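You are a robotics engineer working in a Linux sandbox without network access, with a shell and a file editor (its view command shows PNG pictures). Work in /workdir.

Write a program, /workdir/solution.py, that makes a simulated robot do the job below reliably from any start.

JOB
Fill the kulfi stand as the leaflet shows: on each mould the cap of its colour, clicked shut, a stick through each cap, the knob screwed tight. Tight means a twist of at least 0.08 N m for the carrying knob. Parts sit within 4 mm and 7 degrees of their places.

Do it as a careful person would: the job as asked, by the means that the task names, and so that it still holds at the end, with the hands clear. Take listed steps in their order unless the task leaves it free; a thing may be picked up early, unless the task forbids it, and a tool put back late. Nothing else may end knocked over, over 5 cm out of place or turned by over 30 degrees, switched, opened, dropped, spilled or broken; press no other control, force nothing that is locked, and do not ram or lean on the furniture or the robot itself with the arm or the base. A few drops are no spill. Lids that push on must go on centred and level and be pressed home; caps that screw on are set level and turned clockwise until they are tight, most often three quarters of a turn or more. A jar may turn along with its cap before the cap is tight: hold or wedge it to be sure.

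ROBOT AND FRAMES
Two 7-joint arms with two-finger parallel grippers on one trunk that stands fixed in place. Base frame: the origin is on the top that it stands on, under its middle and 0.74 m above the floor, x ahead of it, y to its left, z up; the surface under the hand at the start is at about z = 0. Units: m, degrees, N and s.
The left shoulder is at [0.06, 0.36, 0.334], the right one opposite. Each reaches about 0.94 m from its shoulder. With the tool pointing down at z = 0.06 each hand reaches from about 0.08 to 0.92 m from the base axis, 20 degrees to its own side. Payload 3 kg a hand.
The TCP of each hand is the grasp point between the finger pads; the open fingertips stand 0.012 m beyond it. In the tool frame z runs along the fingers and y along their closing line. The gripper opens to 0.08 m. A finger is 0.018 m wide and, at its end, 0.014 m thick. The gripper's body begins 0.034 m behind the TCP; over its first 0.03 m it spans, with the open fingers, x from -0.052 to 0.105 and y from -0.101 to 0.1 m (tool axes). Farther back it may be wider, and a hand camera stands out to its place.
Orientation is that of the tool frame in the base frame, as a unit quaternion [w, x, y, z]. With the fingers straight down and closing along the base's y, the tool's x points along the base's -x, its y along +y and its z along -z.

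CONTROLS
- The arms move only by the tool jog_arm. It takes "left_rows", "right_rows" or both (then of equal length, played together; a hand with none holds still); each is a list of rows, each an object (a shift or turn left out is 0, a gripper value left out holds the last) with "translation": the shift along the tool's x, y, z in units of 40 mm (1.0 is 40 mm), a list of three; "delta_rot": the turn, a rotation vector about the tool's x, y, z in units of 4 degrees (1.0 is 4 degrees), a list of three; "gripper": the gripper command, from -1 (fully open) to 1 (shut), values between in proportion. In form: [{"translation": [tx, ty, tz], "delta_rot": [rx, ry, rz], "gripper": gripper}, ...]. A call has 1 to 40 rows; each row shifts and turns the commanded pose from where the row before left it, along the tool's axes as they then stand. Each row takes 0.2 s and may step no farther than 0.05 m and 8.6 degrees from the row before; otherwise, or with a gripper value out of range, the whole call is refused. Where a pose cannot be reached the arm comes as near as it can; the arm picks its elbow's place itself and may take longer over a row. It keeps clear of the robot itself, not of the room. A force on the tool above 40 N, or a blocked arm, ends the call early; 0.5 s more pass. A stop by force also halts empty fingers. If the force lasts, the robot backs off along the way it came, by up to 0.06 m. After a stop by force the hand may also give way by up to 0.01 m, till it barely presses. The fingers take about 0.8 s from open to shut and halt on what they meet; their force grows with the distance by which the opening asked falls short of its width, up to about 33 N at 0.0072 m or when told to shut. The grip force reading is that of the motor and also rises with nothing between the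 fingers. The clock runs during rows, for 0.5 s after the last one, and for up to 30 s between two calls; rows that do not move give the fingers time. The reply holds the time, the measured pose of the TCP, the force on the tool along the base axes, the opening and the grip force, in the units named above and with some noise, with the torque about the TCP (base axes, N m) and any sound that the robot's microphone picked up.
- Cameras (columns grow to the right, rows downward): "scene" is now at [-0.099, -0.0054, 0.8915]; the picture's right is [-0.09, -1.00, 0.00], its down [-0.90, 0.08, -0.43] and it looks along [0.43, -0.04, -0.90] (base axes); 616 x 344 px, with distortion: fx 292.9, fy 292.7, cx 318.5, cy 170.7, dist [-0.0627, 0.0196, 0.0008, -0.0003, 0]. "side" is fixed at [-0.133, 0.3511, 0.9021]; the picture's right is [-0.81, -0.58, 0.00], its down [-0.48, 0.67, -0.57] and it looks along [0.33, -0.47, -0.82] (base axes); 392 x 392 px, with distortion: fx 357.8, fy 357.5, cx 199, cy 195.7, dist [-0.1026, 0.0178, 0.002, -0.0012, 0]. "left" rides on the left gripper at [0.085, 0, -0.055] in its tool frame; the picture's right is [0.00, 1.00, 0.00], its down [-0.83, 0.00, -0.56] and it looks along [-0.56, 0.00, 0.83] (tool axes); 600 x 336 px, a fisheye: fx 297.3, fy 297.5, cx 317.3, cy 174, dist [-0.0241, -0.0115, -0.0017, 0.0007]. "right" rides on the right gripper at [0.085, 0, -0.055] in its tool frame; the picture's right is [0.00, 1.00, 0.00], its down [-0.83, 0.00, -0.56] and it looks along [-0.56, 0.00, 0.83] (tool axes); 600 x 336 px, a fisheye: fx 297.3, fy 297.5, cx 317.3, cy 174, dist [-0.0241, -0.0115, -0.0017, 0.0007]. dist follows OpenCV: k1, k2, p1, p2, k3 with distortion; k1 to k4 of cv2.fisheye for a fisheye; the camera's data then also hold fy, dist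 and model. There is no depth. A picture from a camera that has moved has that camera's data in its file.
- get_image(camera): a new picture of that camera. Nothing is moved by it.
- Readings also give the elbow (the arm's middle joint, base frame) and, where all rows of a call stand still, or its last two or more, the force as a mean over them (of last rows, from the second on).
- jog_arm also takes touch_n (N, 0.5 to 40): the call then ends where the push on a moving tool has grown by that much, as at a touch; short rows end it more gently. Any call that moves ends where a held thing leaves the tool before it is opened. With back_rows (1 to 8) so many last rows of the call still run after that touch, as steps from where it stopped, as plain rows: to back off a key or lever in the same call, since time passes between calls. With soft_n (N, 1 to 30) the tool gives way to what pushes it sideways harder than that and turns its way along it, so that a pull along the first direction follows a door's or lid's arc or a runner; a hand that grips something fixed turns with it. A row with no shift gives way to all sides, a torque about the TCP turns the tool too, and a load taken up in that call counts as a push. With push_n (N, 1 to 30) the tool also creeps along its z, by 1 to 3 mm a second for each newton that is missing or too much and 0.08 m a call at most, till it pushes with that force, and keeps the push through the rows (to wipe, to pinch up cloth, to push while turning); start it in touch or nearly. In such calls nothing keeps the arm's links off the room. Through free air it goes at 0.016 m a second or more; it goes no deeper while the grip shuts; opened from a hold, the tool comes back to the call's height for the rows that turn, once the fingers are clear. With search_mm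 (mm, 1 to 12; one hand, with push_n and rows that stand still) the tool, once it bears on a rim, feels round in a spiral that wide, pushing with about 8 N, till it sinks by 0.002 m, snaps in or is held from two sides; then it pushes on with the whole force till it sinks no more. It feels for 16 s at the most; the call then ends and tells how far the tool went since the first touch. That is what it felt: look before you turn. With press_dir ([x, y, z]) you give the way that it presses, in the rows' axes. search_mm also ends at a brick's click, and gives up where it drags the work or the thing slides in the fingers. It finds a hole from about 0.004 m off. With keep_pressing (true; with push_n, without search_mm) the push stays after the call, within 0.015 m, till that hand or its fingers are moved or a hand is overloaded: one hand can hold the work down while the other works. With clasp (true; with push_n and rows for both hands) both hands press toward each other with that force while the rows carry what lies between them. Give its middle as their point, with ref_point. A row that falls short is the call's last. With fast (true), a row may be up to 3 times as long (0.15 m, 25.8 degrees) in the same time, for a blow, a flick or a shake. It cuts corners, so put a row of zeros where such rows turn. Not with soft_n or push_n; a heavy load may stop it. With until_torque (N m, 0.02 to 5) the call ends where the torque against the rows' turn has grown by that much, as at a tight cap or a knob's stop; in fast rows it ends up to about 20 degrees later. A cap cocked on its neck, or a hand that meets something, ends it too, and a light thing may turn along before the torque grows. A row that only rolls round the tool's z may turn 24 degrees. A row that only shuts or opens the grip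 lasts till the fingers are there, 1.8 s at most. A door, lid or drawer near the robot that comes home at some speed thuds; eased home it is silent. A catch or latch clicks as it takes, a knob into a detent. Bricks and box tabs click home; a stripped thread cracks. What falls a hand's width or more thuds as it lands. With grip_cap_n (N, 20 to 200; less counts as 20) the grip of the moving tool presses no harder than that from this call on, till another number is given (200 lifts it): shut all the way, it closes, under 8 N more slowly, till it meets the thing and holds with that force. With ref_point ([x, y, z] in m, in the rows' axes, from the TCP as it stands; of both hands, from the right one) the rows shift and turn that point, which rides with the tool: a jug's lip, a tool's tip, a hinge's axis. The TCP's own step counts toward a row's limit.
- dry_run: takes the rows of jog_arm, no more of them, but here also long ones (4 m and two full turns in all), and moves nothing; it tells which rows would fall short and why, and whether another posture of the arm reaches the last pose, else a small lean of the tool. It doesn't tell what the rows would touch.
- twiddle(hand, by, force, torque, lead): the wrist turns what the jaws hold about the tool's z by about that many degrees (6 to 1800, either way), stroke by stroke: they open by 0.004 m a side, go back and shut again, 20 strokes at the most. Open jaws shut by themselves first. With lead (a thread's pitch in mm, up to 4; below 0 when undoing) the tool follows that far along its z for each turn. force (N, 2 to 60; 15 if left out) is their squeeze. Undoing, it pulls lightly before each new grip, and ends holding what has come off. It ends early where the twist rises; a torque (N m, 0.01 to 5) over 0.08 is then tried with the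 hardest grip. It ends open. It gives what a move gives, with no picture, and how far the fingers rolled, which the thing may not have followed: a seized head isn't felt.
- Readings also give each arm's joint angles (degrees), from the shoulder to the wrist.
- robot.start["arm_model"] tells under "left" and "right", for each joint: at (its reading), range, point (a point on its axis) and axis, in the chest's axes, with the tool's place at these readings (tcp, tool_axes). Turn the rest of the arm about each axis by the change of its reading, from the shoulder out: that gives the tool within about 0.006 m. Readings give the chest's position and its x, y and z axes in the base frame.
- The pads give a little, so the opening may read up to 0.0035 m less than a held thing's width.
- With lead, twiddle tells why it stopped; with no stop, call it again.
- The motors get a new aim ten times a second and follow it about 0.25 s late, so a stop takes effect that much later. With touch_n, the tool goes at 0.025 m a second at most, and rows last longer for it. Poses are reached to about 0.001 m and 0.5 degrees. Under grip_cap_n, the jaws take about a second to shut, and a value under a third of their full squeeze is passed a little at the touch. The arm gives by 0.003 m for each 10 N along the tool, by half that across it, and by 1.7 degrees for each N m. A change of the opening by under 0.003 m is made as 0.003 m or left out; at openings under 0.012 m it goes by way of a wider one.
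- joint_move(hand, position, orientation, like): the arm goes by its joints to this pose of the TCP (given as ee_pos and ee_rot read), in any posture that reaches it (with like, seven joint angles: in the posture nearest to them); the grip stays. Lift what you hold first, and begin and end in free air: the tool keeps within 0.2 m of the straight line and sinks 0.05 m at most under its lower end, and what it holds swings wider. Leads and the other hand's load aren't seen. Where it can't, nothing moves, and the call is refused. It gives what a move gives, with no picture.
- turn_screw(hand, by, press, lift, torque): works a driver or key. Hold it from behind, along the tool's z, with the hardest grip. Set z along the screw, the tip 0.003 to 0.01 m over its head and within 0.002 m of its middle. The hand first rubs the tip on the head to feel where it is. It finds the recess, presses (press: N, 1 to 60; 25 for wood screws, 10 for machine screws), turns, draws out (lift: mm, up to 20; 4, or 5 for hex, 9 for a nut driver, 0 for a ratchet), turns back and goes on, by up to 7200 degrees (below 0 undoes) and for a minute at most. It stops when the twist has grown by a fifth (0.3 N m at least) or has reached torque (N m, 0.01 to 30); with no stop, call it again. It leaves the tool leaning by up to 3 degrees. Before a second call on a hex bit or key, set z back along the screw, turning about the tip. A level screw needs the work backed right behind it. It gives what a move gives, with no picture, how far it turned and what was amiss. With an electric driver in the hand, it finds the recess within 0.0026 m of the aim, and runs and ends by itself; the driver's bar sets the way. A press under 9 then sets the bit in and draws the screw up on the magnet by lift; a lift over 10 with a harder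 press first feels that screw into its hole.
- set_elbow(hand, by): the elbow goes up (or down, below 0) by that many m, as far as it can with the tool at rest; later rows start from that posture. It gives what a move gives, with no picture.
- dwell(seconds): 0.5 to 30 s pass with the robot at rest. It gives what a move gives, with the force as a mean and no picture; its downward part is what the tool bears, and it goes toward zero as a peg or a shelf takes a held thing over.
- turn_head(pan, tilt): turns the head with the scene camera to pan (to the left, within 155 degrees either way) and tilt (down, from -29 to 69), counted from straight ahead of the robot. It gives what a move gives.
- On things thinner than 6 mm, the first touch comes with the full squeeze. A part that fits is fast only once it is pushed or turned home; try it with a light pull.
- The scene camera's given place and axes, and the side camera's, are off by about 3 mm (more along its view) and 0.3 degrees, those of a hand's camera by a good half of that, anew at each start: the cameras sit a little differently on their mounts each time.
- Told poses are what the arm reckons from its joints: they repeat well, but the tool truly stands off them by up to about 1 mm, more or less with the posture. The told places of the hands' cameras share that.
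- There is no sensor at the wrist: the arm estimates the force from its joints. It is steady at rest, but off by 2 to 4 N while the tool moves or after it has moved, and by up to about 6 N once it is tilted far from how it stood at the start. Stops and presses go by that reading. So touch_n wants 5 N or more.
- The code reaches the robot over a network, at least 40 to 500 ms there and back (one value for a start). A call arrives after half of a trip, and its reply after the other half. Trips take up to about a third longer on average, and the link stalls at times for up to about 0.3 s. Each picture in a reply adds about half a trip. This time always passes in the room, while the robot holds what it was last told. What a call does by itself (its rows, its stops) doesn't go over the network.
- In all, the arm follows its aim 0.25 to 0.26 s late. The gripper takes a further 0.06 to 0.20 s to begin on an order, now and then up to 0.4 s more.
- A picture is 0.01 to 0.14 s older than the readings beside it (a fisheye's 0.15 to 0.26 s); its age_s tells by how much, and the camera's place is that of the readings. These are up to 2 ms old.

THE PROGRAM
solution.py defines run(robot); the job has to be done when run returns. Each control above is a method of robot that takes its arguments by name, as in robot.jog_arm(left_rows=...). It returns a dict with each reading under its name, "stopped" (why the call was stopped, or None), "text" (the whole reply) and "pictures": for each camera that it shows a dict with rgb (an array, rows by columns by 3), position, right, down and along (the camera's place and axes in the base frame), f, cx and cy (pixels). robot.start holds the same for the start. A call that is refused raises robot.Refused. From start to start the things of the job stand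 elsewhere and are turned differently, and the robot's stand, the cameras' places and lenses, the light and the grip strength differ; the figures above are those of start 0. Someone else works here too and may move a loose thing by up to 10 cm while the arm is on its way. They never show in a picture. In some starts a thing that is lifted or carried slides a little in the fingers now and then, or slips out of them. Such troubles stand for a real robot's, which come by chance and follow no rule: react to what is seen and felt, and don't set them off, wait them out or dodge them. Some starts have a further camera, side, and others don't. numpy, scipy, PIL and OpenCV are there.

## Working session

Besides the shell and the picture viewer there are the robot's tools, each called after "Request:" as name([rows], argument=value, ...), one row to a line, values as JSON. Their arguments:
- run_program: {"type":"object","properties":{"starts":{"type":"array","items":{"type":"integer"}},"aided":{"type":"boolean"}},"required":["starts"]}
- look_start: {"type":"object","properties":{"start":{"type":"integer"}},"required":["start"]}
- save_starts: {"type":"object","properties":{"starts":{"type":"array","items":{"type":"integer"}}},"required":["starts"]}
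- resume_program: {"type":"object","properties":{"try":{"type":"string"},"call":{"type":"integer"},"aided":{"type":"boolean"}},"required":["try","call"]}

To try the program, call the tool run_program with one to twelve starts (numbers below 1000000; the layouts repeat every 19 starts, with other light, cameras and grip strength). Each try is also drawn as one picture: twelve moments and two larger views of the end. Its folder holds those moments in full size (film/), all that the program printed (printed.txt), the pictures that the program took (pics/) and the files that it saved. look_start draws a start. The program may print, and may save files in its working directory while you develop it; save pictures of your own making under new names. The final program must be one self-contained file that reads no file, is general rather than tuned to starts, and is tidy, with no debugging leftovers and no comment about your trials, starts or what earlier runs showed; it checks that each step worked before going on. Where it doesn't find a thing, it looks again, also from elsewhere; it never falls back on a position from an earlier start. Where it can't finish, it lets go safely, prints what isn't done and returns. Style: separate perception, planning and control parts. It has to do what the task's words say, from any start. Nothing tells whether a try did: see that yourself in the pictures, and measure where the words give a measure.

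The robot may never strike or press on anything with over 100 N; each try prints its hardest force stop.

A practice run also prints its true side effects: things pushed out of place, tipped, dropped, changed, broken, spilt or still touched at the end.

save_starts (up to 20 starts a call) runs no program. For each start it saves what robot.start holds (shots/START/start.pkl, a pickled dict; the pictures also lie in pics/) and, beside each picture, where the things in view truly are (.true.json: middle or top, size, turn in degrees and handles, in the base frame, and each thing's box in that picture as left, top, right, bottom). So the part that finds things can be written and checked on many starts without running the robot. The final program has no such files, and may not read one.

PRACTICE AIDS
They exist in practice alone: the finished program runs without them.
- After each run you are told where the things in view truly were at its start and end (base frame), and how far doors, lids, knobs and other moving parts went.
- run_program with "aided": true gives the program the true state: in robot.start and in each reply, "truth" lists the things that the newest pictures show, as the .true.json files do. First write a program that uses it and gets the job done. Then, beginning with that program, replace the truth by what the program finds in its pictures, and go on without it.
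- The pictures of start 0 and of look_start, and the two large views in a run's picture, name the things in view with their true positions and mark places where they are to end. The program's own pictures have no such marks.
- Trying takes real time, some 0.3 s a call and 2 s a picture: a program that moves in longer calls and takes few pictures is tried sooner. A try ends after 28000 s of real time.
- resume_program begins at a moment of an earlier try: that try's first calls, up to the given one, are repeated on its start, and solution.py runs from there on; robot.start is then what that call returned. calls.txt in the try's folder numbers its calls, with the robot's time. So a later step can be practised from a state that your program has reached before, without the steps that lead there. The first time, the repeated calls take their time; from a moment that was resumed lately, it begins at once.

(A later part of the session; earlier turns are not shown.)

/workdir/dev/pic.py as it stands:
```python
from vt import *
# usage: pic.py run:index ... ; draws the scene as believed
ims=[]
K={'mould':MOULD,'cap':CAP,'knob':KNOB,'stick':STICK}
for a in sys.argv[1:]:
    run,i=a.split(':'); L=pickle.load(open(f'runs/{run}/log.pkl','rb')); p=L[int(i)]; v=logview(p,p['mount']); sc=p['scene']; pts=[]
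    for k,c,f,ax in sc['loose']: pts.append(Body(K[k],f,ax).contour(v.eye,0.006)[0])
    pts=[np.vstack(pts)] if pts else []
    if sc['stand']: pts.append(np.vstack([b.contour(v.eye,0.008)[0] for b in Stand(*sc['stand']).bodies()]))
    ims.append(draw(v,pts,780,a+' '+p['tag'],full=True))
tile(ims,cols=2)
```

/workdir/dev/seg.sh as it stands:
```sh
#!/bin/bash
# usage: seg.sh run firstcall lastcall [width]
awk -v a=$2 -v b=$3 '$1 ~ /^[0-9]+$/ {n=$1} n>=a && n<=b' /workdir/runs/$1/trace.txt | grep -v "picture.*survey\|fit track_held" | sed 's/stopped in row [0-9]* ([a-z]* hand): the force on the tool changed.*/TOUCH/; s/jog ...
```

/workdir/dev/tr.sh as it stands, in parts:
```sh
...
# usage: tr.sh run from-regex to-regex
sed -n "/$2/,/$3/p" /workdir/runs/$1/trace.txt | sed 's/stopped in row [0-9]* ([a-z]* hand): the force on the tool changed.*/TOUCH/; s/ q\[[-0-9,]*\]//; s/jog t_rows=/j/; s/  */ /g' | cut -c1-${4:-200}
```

Request:
run_program(starts=[58,59,60,61,62,63,64,65,66,67,68,69], aided=true)

```text
start 58: the program ran to its end; ended at 1077 s after 533 calls; force stops 0; side effects: none; picture: runs/035_start58/film.png
truly, at the start (base frame, m): kulfi stand middle [0.401, 0.002, 0.074], turned -172.0 degrees; mango mould middle [0.303, 0.215, 0.048], turned -90.0 degrees; bamboo stick middle [0.453, -0.205, 0.074], turned -95.0 degrees; pista mould middle [0.443, 0.375, 0.048], turned -90.0 degrees; bamboo stick middle [0.449, -0.255, 0.074], turned -95.0 degrees; rose mould middle [0.378, 0.285, 0.048], turned -90.0 degrees; bamboo stick middle [0.444, -0.305, 0.074], turned -95.0 degrees; malai mould middle [0.401, 0.177, 0.048], turned 103.0 degrees; bamboo stick middle [0.44, -0.355, 0.074], turned -95.0 degrees; jamun mould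 middle [0.162, 0.248, 0.044], turned -23.0 degrees; bamboo stick middle [0.436, -0.404, 0.074], turned -95.0 degrees; yellow mould cap middle [0.346, -0.276, 0.016], turned -95.0 degrees; green mould cap middle [0.256, -0.273, 0.016], turned -95.0 degrees; pink mould cap middle [0.359, -0.192, 0.016], turned -95.0 degrees; white mould cap middle [0.269, -0.189, 0.016], turned -95.0 degrees; purple mould cap middle [0.254, -0.359, 0.016], turned -95.0 degrees
truly, at the end (base frame, m): kulfi stand middle [0.401, 0.002, 0.074], turned -172.0 degrees; mango mould middle [0.337, 0.014, 0.056], turned -100.0 degrees; bamboo stick middle [0.338, 0.014, 0.086], turned -48.0 degrees; pista mould middle [0.371, -0.055, 0.056], turned -91.0 degrees; bamboo stick middle [0.46, 0.029, 0.086], turned -12.0 degrees; rose mould middle [0.445, -0.044, 0.056], turned -91.0 degrees; bamboo stick middle [0.392, 0.066, 0.086], turned -82.0 degrees; malai mould middle [0.459, 0.03, 0.056], turned 100.0 degrees; bamboo stick middle [0.371, -0.054, 0.086], turned -96.0 degrees; jamun mould middle [0.393, 0.065, 0.056], turned 105.0 degrees; bamboo stick middle [0.446, -0.045, 0.086], turned -91.0 degrees; yellow mould cap middle [0.337, 0.014, 0.102], turned -60.0 degrees; green mould cap middle [0.371, -0.055, 0.102], turned 128.0 degrees; pink mould cap middle [0.445, -0.044, 0.102], turned -76.0 degrees; white mould cap middle [0.459, 0.03, 0.102], turned -119.0 degrees; purple mould cap middle [0.393, 0.065, 0.102], turned 33.0 degrees

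start 59: the program ran to its end; ended at 1161 s after 602 calls; force stops 0; side effects: none; picture: runs/035_start59/film.png
truly, at the start (base frame, m): kulfi stand middle [0.367, -0.092, 0.074], turned 163.0 degrees; mango mould middle [0.28, 0.112, 0.048], turned -86.0 degrees; bamboo stick middle [0.451, -0.293, 0.074], turned -90.0 degrees; pista mould middle [0.408, 0.282, 0.048], turned -86.0 degrees; bamboo stick middle [0.451, -0.343, 0.074], turned -90.0 degrees; rose mould middle [0.349, 0.187, 0.048], turned -86.0 degrees; bamboo stick middle [0.45, -0.393, 0.074], turned -90.0 degrees; malai mould middle [0.41, 0.126, 0.048], turned -76.0 degrees; bamboo stick middle [0.45, -0.443, 0.074], turned -90.0 degrees; jamun mould middle [0.219, 0.29, 0.048], turned -98.0 degrees; bamboo stick middle [0.45, -0.493, 0.074], turned -90.0 degrees; yellow mould cap middle [0.351, -0.373, 0.016], turned -90.0 degrees; green mould cap middle [0.261, -0.377, 0.016], turned -90.0 degrees; pink mould cap middle [0.356, -0.288, 0.016], turned -90.0 degrees; white mould cap middle [0.266, -0.292, 0.016], turned -90.0 degrees; purple mould cap middle [0.265, -0.462, 0.016], turned -90.0 degrees
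truly, at the end (base frame, m): kulfi stand middle [0.366, -0.092, 0.074], turned 163.0 degrees; mango mould middle [0.314, -0.056, 0.056], turned -106.0 degrees; bamboo stick middle [0.316, -0.132, 0.086], turned -98.0 degrees; pista mould middle [0.315, -0.132, 0.056], turned -82.0 degrees; bamboo stick middle [0.388, -0.153, 0.086], turned -86.0 degrees; rose mould middle [0.387, -0.153, 0.056], turned -83.0 degrees; bamboo stick middle [0.43, -0.092, 0.086], turned -89.0 degrees; malai mould middle [0.43, -0.092, 0.056], turned -74.0 degrees; bamboo stick middle [0.315, -0.055, 0.086], turned -80.0 degrees; jamun mould middle [0.386, -0.031, 0.056], turned -40.0 degrees; bamboo stick middle [0.386, -0.032, 0.086], turned -47.0 degrees; yellow mould cap middle [0.314, -0.056, 0.102], turned -80.0 degrees; green mould cap middle [0.315, -0.132, 0.102], turned 104.0 degrees; pink mould cap middle [0.387, -0.153, 0.102], turned -101.0 degrees; white mould cap middle [0.43, -0.092, 0.102], turned -40.0 degrees; purple mould cap middle [0.386, -0.031, 0.102], turned -79.0 degrees
purple cap: the purple cap is not where it was; looking again

start 60: the program ran to its end; ended at 1025 s after 523 calls; force stops 0; side effects: none; picture: runs/035_start60/film.png
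truly, at the start (base frame, m): kulfi stand middle [0.401, -0.057, 0.074], turned -78.0 degrees; mango mould middle [0.288, 0.137, 0.048], turned -87.0 degrees; bamboo stick middle [0.459, -0.258, 0.074], turned -88.0 degrees; pista mould middle [0.419, 0.304, 0.048], turned -87.0 degrees; bamboo stick middle [0.461, -0.308, 0.074], turned -88.0 degrees; rose mould middle [0.359, 0.211, 0.048], turned -87.0 degrees; bamboo stick middle [0.462, -0.358, 0.074], turned -88.0 degrees; malai mould middle [0.425, 0.135, 0.048], turned -46.0 degrees; bamboo stick middle [0.464, -0.408, 0.074], turned -88.0 degrees; jamun mould middle [0.289, 0.252, 0.048], turned -43.0 degrees; bamboo stick middle [0.465, -0.458, 0.074], turned -88.0 degrees; yellow mould cap middle [0.362, -0.341, 0.016], turned -88.0 degrees; green mould cap middle [0.272, -0.349, 0.016], turned -88.0 degrees; pink mould cap middle [0.364, -0.256, 0.016], turned -88.0 degrees; white mould cap middle [0.274, -0.264, 0.016], turned -88.0 degrees; purple mould cap middle [0.279, -0.434, 0.016], turned -88.0 degrees
truly, at the end (base frame, m): kulfi stand middle [0.401, -0.057, 0.074], turned -78.0 degrees; mango mould middle [0.338, -0.071, 0.056], turned -89.0 degrees; bamboo stick middle [0.338, -0.07, 0.086], turned -30.0 degrees; pista mould middle [0.395, -0.121, 0.056], turned -94.0 degrees; bamboo stick middle [0.369, -0.001, 0.086], turned -93.0 degrees; rose mould middle [0.46, -0.083, 0.056], turned -82.0 degrees; bamboo stick middle [0.46, -0.083, 0.086], turned -66.0 degrees; malai mould middle [0.444, -0.01, 0.056], turned -43.0 degrees; bamboo stick middle [0.395, -0.121, 0.086], turned -81.0 degrees; jamun mould middle [0.369, -0.002, 0.056], turned -100.0 degrees; bamboo stick middle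 [0.444, -0.009, 0.086], turned -25.0 degrees; yellow mould cap middle [0.338, -0.071, 0.102], turned -111.0 degrees; green mould cap middle [0.395, -0.121, 0.102], turned -149.0 degrees; pink mould cap middle [0.46, -0.083, 0.102], turned -53.0 degrees; white mould cap middle [0.444, -0.01, 0.102], turned -90.0 degrees; purple mould cap middle [0.369, -0.002, 0.102], turned -47.0 degrees

start 61: the program ran to its end; ended at 1247 s after 559 calls; force stops 0; side effects: none; picture: runs/035_start61/film.png
truly, at the start (base frame, m): kulfi stand middle [0.422, 0.033, 0.074], turned -87.0 degrees; mango mould middle [0.287, 0.214, 0.048], turned -91.0 degrees; bamboo stick middle [0.454, -0.173, 0.074], turned -88.0 degrees; pista mould middle [0.43, 0.372, 0.048], turned -91.0 degrees; bamboo stick middle [0.456, -0.223, 0.074], turned -88.0 degrees; rose mould middle [0.363, 0.283, 0.048], turned -91.0 degrees; bamboo stick middle [0.458, -0.273, 0.074], turned -88.0 degrees; malai mould middle [0.471, 0.219, 0.048], turned -145.0 degrees; bamboo stick middle [0.46, -0.323, 0.074], turned -88.0 degrees; jamun mould middle [0.241, 0.395, 0.048], turned 15.0 degrees; bamboo stick middle [0.462, -0.373, 0.074], turned -88.0 degrees; yellow mould cap middle [0.357, -0.257, 0.016], turned -88.0 degrees; green mould cap middle [0.268, -0.266, 0.016], turned -88.0 degrees; pink mould cap middle [0.359, -0.172, 0.016], turned -88.0 degrees; white mould cap middle [0.269, -0.181, 0.016], turned -88.0 degrees; purple mould cap middle [0.276, -0.351, 0.016], turned -88.0 degrees
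truly, at the end (base frame, m): kulfi stand middle [0.422, 0.033, 0.074], turned -87.0 degrees; mango mould middle [0.358, 0.029, 0.056], turned -122.0 degrees; bamboo stick middle [0.358, 0.029, 0.086], turned -40.0 degrees; pista mould middle [0.406, -0.029, 0.056], turned -111.0 degrees; bamboo stick middle [0.473, 0.074, 0.086], turned -4.0 degrees; rose mould middle [0.477, -0.002, 0.056], turned -93.0 degrees; bamboo stick middle [0.399, 0.093, 0.086], turned -80.0 degrees; malai mould middle [0.472, 0.074, 0.056], turned -141.0 degrees; bamboo stick middle [0.478, -0.002, 0.086], turned -77.0 degrees; jamun mould middle [0.399, 0.093, 0.056], turned 129.0 degrees; bamboo stick middle [0.406, -0.03, 0.086], turned -90.0 degrees; yellow mould cap middle [0.358, 0.029, 0.102], turned -44.0 degrees; green mould cap middle [0.406, -0.029, 0.102], turned 118.0 degrees; pink mould cap middle [0.477, -0.002, 0.102], turned -60.0 degrees; white mould cap middle [0.472, 0.074, 0.102], turned -108.0 degrees; purple mould cap middle [0.399, 0.093, 0.102], turned -6.0 degrees
green cap: the green cap is not where it was; looking again

start 62: the program ran to its end; ended at 1177 s after 631 calls; force stops 0; side effects: none; picture: runs/035_start62/film.png
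truly, at the start (base frame, m): kulfi stand middle [0.423, 0.021, 0.074], turned 101.0 degrees; mango mould middle [0.299, 0.209, 0.048], turned -87.0 degrees; bamboo stick middle [0.436, -0.197, 0.074], turned -90.0 degrees; pista mould middle [0.432, 0.375, 0.048], turned -87.0 degrees; bamboo stick middle [0.436, -0.247, 0.074], turned -90.0 degrees; rose mould middle [0.371, 0.282, 0.048], turned -87.0 degrees; bamboo stick middle [0.436, -0.297, 0.074], turned -90.0 degrees; malai mould middle [0.476, 0.178, 0.048], turned -129.0 degrees; bamboo stick middle [0.436, -0.347, 0.074], turned -90.0 degrees; jamun mould middle [0.259, 0.427, 0.048], turned -124.0 degrees; bamboo stick middle [0.436, -0.397, 0.074], turned -90.0 degrees; yellow mould cap middle [0.336, -0.276, 0.016], turned -90.0 degrees; green mould cap middle [0.246, -0.281, 0.016], turned -90.0 degrees; pink mould cap middle [0.342, -0.191, 0.016], turned -90.0 degrees; white mould cap middle [0.252, -0.196, 0.016], turned -90.0 degrees; purple mould cap middle [0.251, -0.366, 0.016], turned -90.0 degrees
truly, at the end (base frame, m): kulfi stand middle [0.423, 0.02, 0.074], turned 101.0 degrees; mango mould middle [0.364, 0.047, 0.056], turned -99.0 degrees; bamboo stick middle [0.365, 0.047, 0.086], turned -70.0 degrees; pista mould middle [0.379, -0.027, 0.056], turned -90.0 degrees; bamboo stick middle [0.378, -0.027, 0.086], turned -81.0 degrees; rose mould middle [0.454, -0.036, 0.056], turned -65.0 degrees; bamboo stick middle [0.431, 0.084, 0.086], turned -68.0 degrees; malai mould middle [0.486, 0.032, 0.056], turned -155.0 degrees; bamboo stick middle [0.485, 0.031, 0.086], turned -35.0 degrees; jamun mould middle [0.431, 0.084, 0.056], turned 9.0 degrees; bamboo stick middle [0.453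, -0.036, 0.086], turned -91.0 degrees; yellow mould cap middle [0.364, 0.047, 0.102], turned -84.0 degrees; green mould cap middle [0.379, -0.027, 0.102], turned 112.0 degrees; pink mould cap middle [0.454, -0.036, 0.102], turned -91.0 degrees; white mould cap middle [0.486, 0.032, 0.102], turned -134.0 degrees; purple mould cap middle [0.431, 0.084, 0.102], turned -42.0 degrees
green mould: the left hand was stopped: stopped in row 4 (left hand): the held thing left the tool; the commanded pose is now the measured one; looking again
green mould: the right hand was stopped: stopped in row 4 (right hand): the held thing left the tool; the commanded pose is now the measured one; looking again
yellow cap: the yellow cap is not where it was; looking again

start 63: the program ran to its end; ended at 1222 s after 661 calls; force stops 0; side effects: none; picture: runs/035_start63/film.png
truly, at the start (base frame, m): kulfi stand middle [0.387, 0.016, 0.074], turned 117.0 degrees; mango mould middle [0.303, 0.215, 0.048], turned -90.0 degrees; bamboo stick middle [0.417, -0.196, 0.074], turned -79.0 degrees; pista mould middle [0.443, 0.375, 0.048], turned -90.0 degrees; bamboo stick middle [0.426, -0.245, 0.074], turned -79.0 degrees; rose mould middle [0.378, 0.285, 0.048], turned -90.0 degrees; bamboo stick middle [0.435, -0.294, 0.074], turned -79.0 degrees; malai mould middle [0.403, 0.185, 0.048], turned 91.0 degrees; bamboo stick middle [0.444, -0.343, 0.074], turned -79.0 degrees; jamun mould middle [0.243, 0.376, 0.048], turned -34.0 degrees; bamboo stick middle [0.453, -0.393, 0.074], turned -79.0 degrees; yellow mould cap middle [0.333, -0.293, 0.016], turned -79.0 degrees; green mould cap middle [0.245, -0.315, 0.016], turned -79.0 degrees; pink mould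 cap middle [0.322, -0.209, 0.016], turned -79.0 degrees; white mould cap middle [0.235, -0.23, 0.016], turned -79.0 degrees; purple mould cap middle [0.266, -0.397, 0.016], turned -79.0 degrees
truly, at the end (base frame, m): kulfi stand middle [0.387, 0.016, 0.074], turned 117.0 degrees; mango mould middle [0.323, 0.025, 0.056], turned -99.0 degrees; bamboo stick middle [0.324, 0.025, 0.086], turned -46.0 degrees; pista mould middle [0.358, -0.042, 0.056], turned -100.0 degrees; bamboo stick middle [0.376, 0.078, 0.086], turned -81.0 degrees; rose mould middle [0.433, -0.029, 0.056], turned -91.0 degrees; bamboo stick middle [0.444, 0.046, 0.086], turned -18.0 degrees; malai mould middle [0.445, 0.045, 0.056], turned 84.0 degrees; bamboo stick middle [0.433, -0.029, 0.086], turned -82.0 degrees; jamun mould middle [0.377, 0.079, 0.056], turned 65.0 degrees; bamboo stick middle [0.359, -0.041, 0.086], turned -72.0 degrees; yellow mould cap middle [0.323, 0.025, 0.102], turned -58.0 degrees; green mould cap middle [0.358, -0.042, 0.102], turned -151.0 degrees; pink mould cap middle [0.433, -0.029, 0.102], turned -66.0 degrees; white mould cap middle [0.445, 0.045, 0.102], turned -110.0 degrees; purple mould cap middle [0.377, 0.079, 0.102], turned -30.0 degrees
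black knob: the black knob is not where it was; looking again
black knob: there is no way to take the black knob; looking again
black knob: there is no way to take the black knob; looking again
black knob: there is no way to take the black knob; looking again
black knob: there is no way to take the black knob; looking again
black knob: there is no way to take the black knob; looking again
Not done: black knob (there is no way to take the black knob)

start 64: the program ran to its end; ended at 1229 s after 528 calls; force stops 0; side effects: none; picture: runs/035_start64/film.png
truly, at the start (base frame, m): kulfi stand middle [0.341, 0.105, 0.074], turned -25.0 degrees; mango mould middle [0.28, 0.324, 0.048], turned -92.0 degrees; bamboo stick middle [0.436, -0.098, 0.074], turned -91.0 degrees; pista mould middle [0.427, 0.478, 0.048], turned -92.0 degrees; bamboo stick middle [0.435, -0.148, 0.074], turned -91.0 degrees; rose mould middle [0.358, 0.391, 0.048], turned -92.0 degrees; bamboo stick middle [0.434, -0.198, 0.074], turned -91.0 degrees; malai mould middle [0.469, 0.291, 0.048], turned -45.0 degrees; bamboo stick middle [0.432, -0.248, 0.074], turned -91.0 degrees; jamun mould middle [0.324, 0.457, 0.048], turned 138.0 degrees; bamboo stick middle [0.431, -0.298, 0.074], turned -91.0 degrees; yellow mould cap middle [0.334, -0.176, 0.016], turned -91.0 degrees; green mould cap middle [0.244, -0.178, 0.016], turned -91.0 degrees; pink mould cap middle [0.341, -0.091, 0.016], turned -91.0 degrees; white mould cap middle [0.251, -0.093, 0.016], turned -91.0 degrees; purple mould cap middle [0.247, -0.263, 0.016], turned -91.0 degrees
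truly, at the end (base frame, m): kulfi stand middle [0.341, 0.105, 0.074], turned -25.0 degrees; mango mould middle [0.278, 0.113, 0.056], turned -133.0 degrees; bamboo stick middle [0.278, 0.114, 0.086], turned -52.0 degrees; pista mould middle [0.314, 0.047, 0.056], turned -101.0 degrees; bamboo stick middle [0.396, 0.136, 0.086], turned -107.0 degrees; rose mould middle [0.388, 0.062, 0.056], turned -119.0 degrees; bamboo stick middle [0.328, 0.168, 0.086], turned -94.0 degrees; malai mould middle [0.396, 0.136, 0.056], turned -50.0 degrees; bamboo stick middle [0.388, 0.062, 0.086], turned -88.0 degrees; jamun mould middle [0.328, 0.168, 0.056], turned -32.0 degrees; bamboo stick middle [0.314, 0.047, 0.086], turned 8.0 degrees; yellow mould cap middle [0.278, 0.113, 0.102], turned -144.0 degrees; green mould cap middle [0.314, 0.047, 0.102], turned 131.0 degrees; pink mould cap middle [0.388, 0.062, 0.102], turned -74.0 degrees; white mould cap middle [0.396, 0.136, 0.102], turned -112.0 degrees; purple mould cap middle [0.328, 0.168, 0.102], turned -15.0 degrees

start 65: the program ran to its end; ended at 1180 s after 575 calls; force stops 0; side effects: none; picture: runs/035_start65/film.png
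truly, at the start (base frame, m): kulfi stand middle [0.405, -0.061, 0.074], turned -94.0 degrees; mango mould middle [0.303, 0.165, 0.048], turned -90.0 degrees; bamboo stick middle [0.443, -0.25, 0.074], turned -86.0 degrees; pista mould middle [0.443, 0.325, 0.048], turned -90.0 degrees; bamboo stick middle [0.446, -0.3, 0.074], turned -86.0 degrees; rose mould middle [0.378, 0.235, 0.048], turned -90.0 degrees; bamboo stick middle [0.45, -0.349, 0.074], turned -86.0 degrees; malai mould middle [0.46, 0.137, 0.048], turned 14.0 degrees; bamboo stick middle [0.453, -0.399, 0.074], turned -86.0 degrees; jamun mould middle [0.179, 0.206, 0.044], turned -78.0 degrees; bamboo stick middle [0.457, -0.449, 0.074], turned -86.0 degrees; yellow mould cap middle [0.349, -0.336, 0.016], turned -86.0 degrees; green mould cap middle [0.259, -0.348, 0.016], turned -86.0 degrees; pink mould cap middle [0.348, -0.251, 0.016], turned -86.0 degrees; white mould cap middle [0.258, -0.263, 0.016], turned -86.0 degrees; purple mould cap middle [0.27, -0.432, 0.016], turned -86.0 degrees
truly, at the end (base frame, m): kulfi stand middle [0.405, -0.061, 0.074], turned -94.0 degrees; mango mould middle [0.342, -0.056, 0.056], turned -94.0 degrees; bamboo stick middle [0.39, 0.001, 0.086], turned -85.0 degrees; pista mould middle [0.38, -0.121, 0.056], turned -83.0 degrees; bamboo stick middle [0.46, -0.026, 0.086], turned -14.0 degrees; rose mould middle [0.454, -0.102, 0.056], turned -130.0 degrees; bamboo stick middle [0.455, -0.102, 0.086], turned -80.0 degrees; malai mould middle [0.46, -0.027, 0.056], turned 11.0 degrees; bamboo stick middle [0.342, -0.056, 0.086], turned -50.0 degrees; jamun mould middle [0.39, 0.001, 0.056], turned 42.0 degrees; bamboo stick middle [0.381, -0.121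, 0.086], turned -68.0 degrees; yellow mould cap middle [0.342, -0.056, 0.102], turned -92.0 degrees; green mould cap middle [0.38, -0.121, 0.102], turned -156.0 degrees; pink mould cap middle [0.454, -0.102, 0.102], turned -67.0 degrees; white mould cap middle [0.46, -0.027, 0.102], turned -5.0 degrees; purple mould cap middle [0.39, 0.001, 0.102], turned -49.0 degrees
yellow cap: the yellow cap is not where it was; looking again

start 66: the program ran to its end; ended at 1017 s after 533 calls; force stops 0; side effects: none; picture: runs/035_start66/film.png
truly, at the start (base frame, m): kulfi stand middle [0.421, 0.008, 0.074], turned -83.0 degrees; mango mould middle [0.296, 0.194, 0.048], turned -87.0 degrees; bamboo stick middle [0.414, -0.183, 0.074], turned -83.0 degrees; pista mould middle [0.428, 0.361, 0.048], turned -87.0 degrees; bamboo stick middle [0.419, -0.232, 0.074], turned -83.0 degrees; rose mould middle [0.367, 0.267, 0.048], turned -87.0 degrees; bamboo stick middle [0.425, -0.282, 0.074], turned -83.0 degrees; malai mould middle [0.461, 0.167, 0.048], turned 63.0 degrees; bamboo stick middle [0.431, -0.332, 0.074], turned -83.0 degrees; jamun mould middle [0.241, 0.344, 0.048], turned 160.0 degrees; bamboo stick middle [0.436, -0.381, 0.074], turned -83.0 degrees; yellow mould cap middle [0.323, -0.273, 0.016], turned -83.0 degrees; green mould cap middle [0.235, -0.289, 0.016], turned -83.0 degrees; pink mould cap middle [0.319, -0.188, 0.016], turned -83.0 degrees; white mould cap middle [0.23, -0.204, 0.016], turned -83.0 degrees; purple mould cap middle [0.249, -0.373, 0.016], turned -83.0 degrees
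truly, at the end (base frame, m): kulfi stand middle [0.421, 0.007, 0.074], turned -83.0 degrees; mango mould middle [0.358, -0.001, 0.056], turned -95.0 degrees; bamboo stick middle [0.357, -0.001, 0.086], turned -35.0 degrees; pista mould middle [0.409, -0.056, 0.056], turned -109.0 degrees; bamboo stick middle [0.468, 0.051, 0.086], turned -74.0 degrees; rose mould middle [0.478, -0.023, 0.056], turned -114.0 degrees; bamboo stick middle [0.477, -0.024, 0.086], turned -71.0 degrees; malai mould middle [0.468, 0.052, 0.056], turned 72.0 degrees; bamboo stick middle [0.41, -0.056, 0.086], turned -83.0 degrees; jamun mould middle [0.394, 0.065, 0.056], turned -114.0 degrees; bamboo stick middle [0.394, 0.066, 0.086], turned -73.0 degrees; yellow mould cap middle [0.358, -0.001, 0.102], turned -40.0 degrees; green mould cap middle [0.409, -0.056, 0.102], turned -173.0 degrees; pink mould cap middle [0.478, -0.023, 0.102], turned -47.0 degrees; white mould cap middle [0.468, 0.052, 0.102], turned -100.0 degrees; purple mould cap middle [0.394, 0.065, 0.102], turned -13.0 degrees

start 67: the program ran to its end; ended at 1132 s after 534 calls; force stops 0; side effects: none; picture: runs/035_start67/film.png
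truly, at the start (base frame, m): kulfi stand middle [0.34, 0.108, 0.074], turned -16.0 degrees; mango mould middle [0.253, 0.315, 0.048], turned -90.0 degrees; bamboo stick middle [0.405, -0.086, 0.074], turned -89.0 degrees; pista mould middle [0.393, 0.475, 0.048], turned -90.0 degrees; bamboo stick middle [0.406, -0.136, 0.074], turned -89.0 degrees; rose mould middle [0.328, 0.385, 0.048], turned -90.0 degrees; bamboo stick middle [0.407, -0.186, 0.074], turned -89.0 degrees; malai mould middle [0.451, 0.319, 0.048], turned -77.0 degrees; bamboo stick middle [0.408, -0.236, 0.074], turned -89.0 degrees; jamun mould middle [0.271, 0.413, 0.048], turned 95.0 degrees; bamboo stick middle [0.409, -0.286, 0.074], turned -89.0 degrees; yellow mould cap middle [0.306, -0.168, 0.016], turned -89.0 degrees; green mould cap middle [0.217, -0.175, 0.016], turned -89.0 degrees; pink mould cap middle [0.31, -0.083, 0.016], turned -89.0 degrees; white mould cap middle [0.22, -0.09, 0.016], turned -89.0 degrees; purple mould cap middle [0.223, -0.26, 0.016], turned -89.0 degrees
truly, at the end (base frame, m): kulfi stand middle [0.341, 0.107, 0.074], turned -17.0 degrees; mango mould middle [0.276, 0.105, 0.056], turned 61.0 degrees; bamboo stick middle [0.276, 0.105, 0.086], turned -44.0 degrees; pista mould middle [0.322, 0.045, 0.056], turned -105.0 degrees; bamboo stick middle [0.392, 0.145, 0.086], turned -98.0 degrees; rose mould middle [0.394, 0.07, 0.056], turned -94.0 degrees; bamboo stick middle [0.319, 0.168, 0.086], turned -86.0 degrees; malai mould middle [0.392, 0.145, 0.056], turned -84.0 degrees; bamboo stick middle [0.394, 0.07, 0.086], turned -80.0 degrees; jamun mould middle [0.319, 0.168, 0.056], turned -108.0 degrees; bamboo stick middle [0.322, 0.046,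 0.086], turned -90.0 degrees; yellow mould cap middle [0.276, 0.105, 0.102], turned -48.0 degrees; green mould cap middle [0.322, 0.045, 0.102], turned 129.0 degrees; pink mould cap middle [0.394, 0.07, 0.102], turned -64.0 degrees; white mould cap middle [0.392, 0.145, 0.102], turned -111.0 degrees; purple mould cap middle [0.319, 0.168, 0.102], turned -19.0 degrees

start 68: the program ran to its end; ended at 1025 s after 528 calls; force stops 0; side effects: none; picture: runs/035_start68/film.png
truly, at the start (base frame, m): kulfi stand middle [0.392, 0.026, 0.074], turned 103.0 degrees; mango mould middle [0.303, 0.215, 0.048], turned -90.0 degrees; bamboo stick middle [0.427, -0.18, 0.074], turned -87.0 degrees; pista mould middle [0.443, 0.375, 0.048], turned -90.0 degrees; bamboo stick middle [0.429, -0.23, 0.074], turned -87.0 degrees; rose mould middle [0.378, 0.285, 0.048], turned -90.0 degrees; bamboo stick middle [0.432, -0.28, 0.074], turned -87.0 degrees; malai mould middle [0.447, 0.222, 0.048], turned 71.0 degrees; bamboo stick middle [0.435, -0.33, 0.074], turned -87.0 degrees; jamun mould middle [0.246, 0.353, 0.048], turned -174.0 degrees; bamboo stick middle [0.438, -0.38, 0.074], turned -87.0 degrees; yellow mould cap middle [0.331, -0.266, 0.016], turned -87.0 degrees; green mould cap middle [0.242, -0.276, 0.016], turned -87.0 degrees; pink mould cap middle [0.332, -0.18, 0.016], turned -87.0 degrees; white mould cap middle [0.242, -0.19, 0.016], turned -87.0 degrees; purple mould cap middle [0.251, -0.36, 0.016], turned -87.0 degrees
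truly, at the end (base frame, m): kulfi stand middle [0.392, 0.026, 0.074], turned 103.0 degrees; mango mould middle [0.333, 0.051, 0.056], turned -99.0 degrees; bamboo stick middle [0.333, 0.051, 0.086], turned -68.0 degrees; pista mould middle [0.35, -0.022, 0.056], turned -86.0 degrees; bamboo stick middle [0.456, 0.04, 0.086], turned -28.0 degrees; rose mould middle [0.425, -0.03, 0.056], turned -89.0 degrees; bamboo stick middle [0.399, 0.089, 0.086], turned -65.0 degrees; malai mould middle [0.455, 0.04, 0.056], turned 68.0 degrees; bamboo stick middle [0.35, -0.022, 0.086], turned -96.0 degrees; jamun mould middle [0.399, 0.089, 0.056], turned -90.0 degrees; bamboo stick middle [0.426, -0.029, 0.086], turned -76.0 degrees; yellow mould cap middle [0.333, 0.051, 0.102], turned -70.0 degrees; green mould cap middle [0.35, -0.022, 0.102], turned 107.0 degrees; pink mould cap middle [0.425, -0.03, 0.102], turned -86.0 degrees; white mould cap middle [0.455, 0.04, 0.102], turned -129.0 degrees; purple mould cap middle [0.399, 0.089, 0.102], turned 23.0 degrees

start 69: the program ran to its end; ended at 1294 s after 666 calls; force stops 0; side effects: none; picture: runs/035_start69/film.png
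truly, at the start (base frame, m): kulfi stand middle [0.34, 0.064, 0.074], turned -70.0 degrees; mango mould middle [0.303, 0.265, 0.048], turned -90.0 degrees; bamboo stick middle [0.423, -0.142, 0.074], turned -91.0 degrees; pista mould middle [0.443, 0.425, 0.048], turned -90.0 degrees; bamboo stick middle [0.422, -0.192, 0.074], turned -91.0 degrees; rose mould middle [0.378, 0.335, 0.048], turned -90.0 degrees; bamboo stick middle [0.422, -0.242, 0.074], turned -91.0 degrees; malai mould middle [0.463, 0.255, 0.048], turned -90.0 degrees; bamboo stick middle [0.421, -0.292, 0.074], turned -91.0 degrees; jamun mould middle [0.321, 0.473, 0.048], turned -13.0 degrees; bamboo stick middle [0.421, -0.342, 0.074], turned -91.0 degrees; yellow mould cap middle [0.322, -0.221, 0.016], turned -91.0 degrees; green mould cap middle [0.232, -0.225, 0.016], turned -91.0 degrees; pink mould cap middle [0.328, -0.136, 0.016], turned -91.0 degrees; white mould cap middle [0.238, -0.14, 0.016], turned -91.0 degrees; purple mould cap middle [0.236, -0.31, 0.016], turned -91.0 degrees
truly, at the end (base frame, m): kulfi stand middle [0.341, 0.064, 0.074], turned -70.0 degrees; mango mould middle [0.28, 0.043, 0.056], turned -114.0 degrees; bamboo stick middle [0.279, 0.042, 0.086], turned -116.0 degrees; pista mould middle [0.342, 0.0, 0.056], turned -180.0 degrees; bamboo stick middle [0.376, 0.117, 0.086], turned -74.0 degrees; rose mould middle [0.402, 0.046, 0.056], turned -92.0 degrees; bamboo stick middle [0.301, 0.114, 0.086], turned -85.0 degrees; malai mould middle [0.377, 0.116, 0.056], turned -93.0 degrees; bamboo stick middle [0.401, 0.046, 0.086], turned -61.0 degrees; jamun mould middle [0.302, 0.115, 0.056], turned -151.0 degrees; bamboo stick middle [0.342, 0.0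, 0.086], turned -89.0 degrees; yellow mould cap middle [0.28, 0.043, 0.102], turned -30.0 degrees; green mould cap middle [0.342, 0.0, 0.102], turned 145.0 degrees; pink mould cap middle [0.402, 0.046, 0.102], turned -47.0 degrees; white mould cap middle [0.377, 0.116, 0.102], turned -90.0 degrees; purple mould cap middle [0.302, 0.115, 0.102], turned 22.0 degrees
black knob: the black knob is not where it was; looking again
black knob: there is no way to hand the knob over; looking again
```

```bash
cd /workdir; python3 dev/sum.py 035 | grep -v "joint_move was\|SLID"; for s in 63 69; do grep "survey:" runs/035_start$s/trace.txt | grep -o "Stand.*angle\|black-knob[^ ]* *[^ ]*\][TB0-9-]*" | tr '\n' ' '; echo; grep "picture.*knob" runs/035_start$s/trace.txt | head -12; done
```

```text
035_start58 t1077 real 1352 cpu 86 conf {'mould': 0.39, 'cap': 0.44, 'knob': 0.48, 'stick': 0.43} search 
035_start59 t1161 real 1468 cpu 109 conf {'mould': 0.39, 'cap': 0.46, 'knob': 0.51, 'stick': 0.49} search 
      purple-cap@346: the purple cap is not where it was
035_start60 t1024 real 1266 cpu 77 conf {'mould': 0.31, 'cap': 0.42, 'knob': 0.5, 'stick': 0.39} search bl-knob
035_start61 t1247 real 1475 cpu 93 conf {'mould': 0.36, 'cap': 0.4, 'knob': 0.51, 'stick': 0.38} search 
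      green-cap@217: the green cap is not where it was
035_start62 t1177 real 1441 cpu 121 conf {'mould': 0.43, 'cap': 0.42, 'knob': 0.45, 'stick': 0.49} search 
      green-mould@73: the left hand was stopped: stopped in row 4 (left hand): the held thing left the tool; 
      green-mould@196: the right hand was stopped: stopped in row 4 (right hand): the held thing left the tool
      yellow-cap@254: the yellow cap is not where it was
035_start63 t1222 real 1630 cpu 276 conf {'mould': 0.43, 'cap': 0.44, 'stick': 0.43} search wh-stick
      black-knob@357: the black knob is not where it was
      black-knob@384: there is no way to take the black knob
      black-knob@410: there is no way to take the black knob
      black-knob@436: there is no way to take the black knob
      black-knob@462: there is no way to take the black knob
      black-knob@488: there is no way to take the black knob
   >> Not done: black knob (there is no way to take the black knob)
035_start64 t1228 real 1483 cpu 97 conf {'mould': 0.42, 'cap': 0.43, 'knob': 0.51, 'stick': 0.36} search ye-cap
035_start65 t1180 real 1415 cpu 99 conf {'mould': 0.38, 'cap': 0.38, 'knob': 0.52, 'stick': 0.45} search bl-knob
      yellow-cap@192: the yellow cap is not where it was
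035_start66 t1016 real 1279 cpu 88 conf {'mould': 0.35, 'cap': 0.42, 'knob': 0.49, 'stick': 0.35} search 
035_start67 t1131 real 1424 cpu 90 conf {'mould': 0.41, 'cap': 0.4, 'knob': 0.48, 'stick': 0.39} search wh-mould pu-mould
035_start68 t1025 real 1310 cpu 84 conf {'mould': 0.39, 'cap': 0.47, 'knob': 0.53, 'stick': 0.49} search 
035_start69 t1293 real 1643 cpu 145 conf {'mould': 0.37, 'cap': 0.4, 'knob': 0.53, 'stick': 0.31} search 
      black-knob@369: the black knob is not where it was
      black-knob@415: there is no way to hand the knob over
Stand(centre=array([0.386, 0.016]), angle Stand(centre=array([0.386, 0.016]), angle Stand(centre=array([0.386, 0.016]), angle Stand(centre=array([0.386, 0.016]), angle Stand(centre=array([0.386, 0.016]), angle Stand(centre=array([0.386, 0.016]), angle Stand(centre=array([0.386, 0.016]), angle 
   picture 59 black-knob sight<grasp
   picture 60 black-knob sight<grasp
   picture 61 black-knob survey<attempt
   picture 62 black-knob survey<attempt
   picture 63 black-knob survey<attempt
   picture 64 black-knob survey<attempt
   picture 65 black-knob survey<attempt
   picture 66 black-knob survey<attempt
   picture 67 black-knob check_home<finds_at_home
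   picture 68 black-knob survey<attempt
   picture 69 black-knob survey<attempt
   picture 70 black-knob survey<attempt
Stand(centre=array([0.338, 0.064]), angle Stand(centre=array([0.338, 0.064]), angle Stand(centre=array([0.338, 0.064]), angle 
   picture 63 black-knob sight<grasp
   picture 64 black-knob sight<grasp
   picture 65 black-knob survey<attempt
   picture 66 black-knob survey<attempt
   picture 67 black-knob survey<attempt
   picture 68 black-knob survey<attempt
   picture 69 black-knob survey<attempt
   picture 70 black-knob survey<attempt
   picture 71 black-knob check_home<finds_at_home
   picture 72 black-knob sight<grasp
   picture 73 black-knob sight<grasp
   picture 74 black-knob survey<attempt
```

```bash
cd /workdir; export OMP_NUM_THREADS=1 OPENBLAS_NUM_THREADS=1; for s in 63 69; do grep "survey:" runs/035_start$s/trace.txt | sed 's/.*\(black-knob.*\)/\1/' | cut -c1-60; done; dev/seg.sh 035_start63 348 358 200;  python3 dev/pic.py 035_start63:59 035_start63:60 035_start69:63 035_start69:64
```

```text
black-knob[ 0.35  -0.396]
black-knob[ 0.417 -0.39 ]T179B-0
black-knob[ 0.415 -0.387]T175B-0
black-knob[ 0.417 -0.39 ]T177B-0
black-knob[ 0.417 -0.391]T179B-0
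black-knob[ 0.416 -0.388]T176B-0
black-knob[ 0.417 -0.389]T177B-0
black-knob[ 0.318 -0.328]
black-knob[ 0.255 -0.275]T179B-0
black-knob[ 0.254 -0.276]T179B0
350 t592.4 l j3 [0.3798 0.0757 0.3107] [-80.6 -0.2] F[ 0.9 -1.4 0. ] w0.0226 q[20,-21,21,143,9,57,-46] 
351 t595.4 l joi [ 0.3618 -0.3087 0.3097] [-35.1 -14.1] F[-0.3 0.9 0.9] w0.0226 q[53,29,18,86,-20,56,42] 1.8 
352 t597.0 l j5 [ 0.3495 -0.396 0.22 ] [-35.2 -14. ] F[-1.3 -0.6 1. ] w0.0226 q[61,51,15,61,-24,59,45] 
353 t598.2 l j1 [ 0.3497 -0.3957 0.2196] [-35.2 -14. ] F[-1.5 -0.4 0.8] w0.0534 q[61,51,16,62,-24,58,46] 
354 t599.9 l j1 ouch_n=7.0 [ 0.3498 -0.3962 0.1982] [-35.2 -14. ] F[-0.6 -0.1 0.8] w0.0534 q[61,53,15,62,-24,57,46] 
 picture 59 black-knob sight<grasp
 fit track_part n1 r10 support 0.67 foot [ 0.3513 -0.3954 0.004 ] moved [-0.6 1.3 0. ] turn [0. 0. 0.]
357 t607.0 l j5 ouch_n=7.0 [ 0.3512 -0.3954 0.07 ] [-35.2 -14. ] F[-1. -0.7 -0.6] w0.0534 q[63,64,12,61,-26,47,48] 
 picture 60 black-knob sight<grasp
 fit track_part n1 r10 support 0.02 foot [ 0.3501 -0.3972 0.004 ] moved [ 1.8 -1.2 0. ] turn [0. 0. 0.]
!! the black knob is not where it was
```

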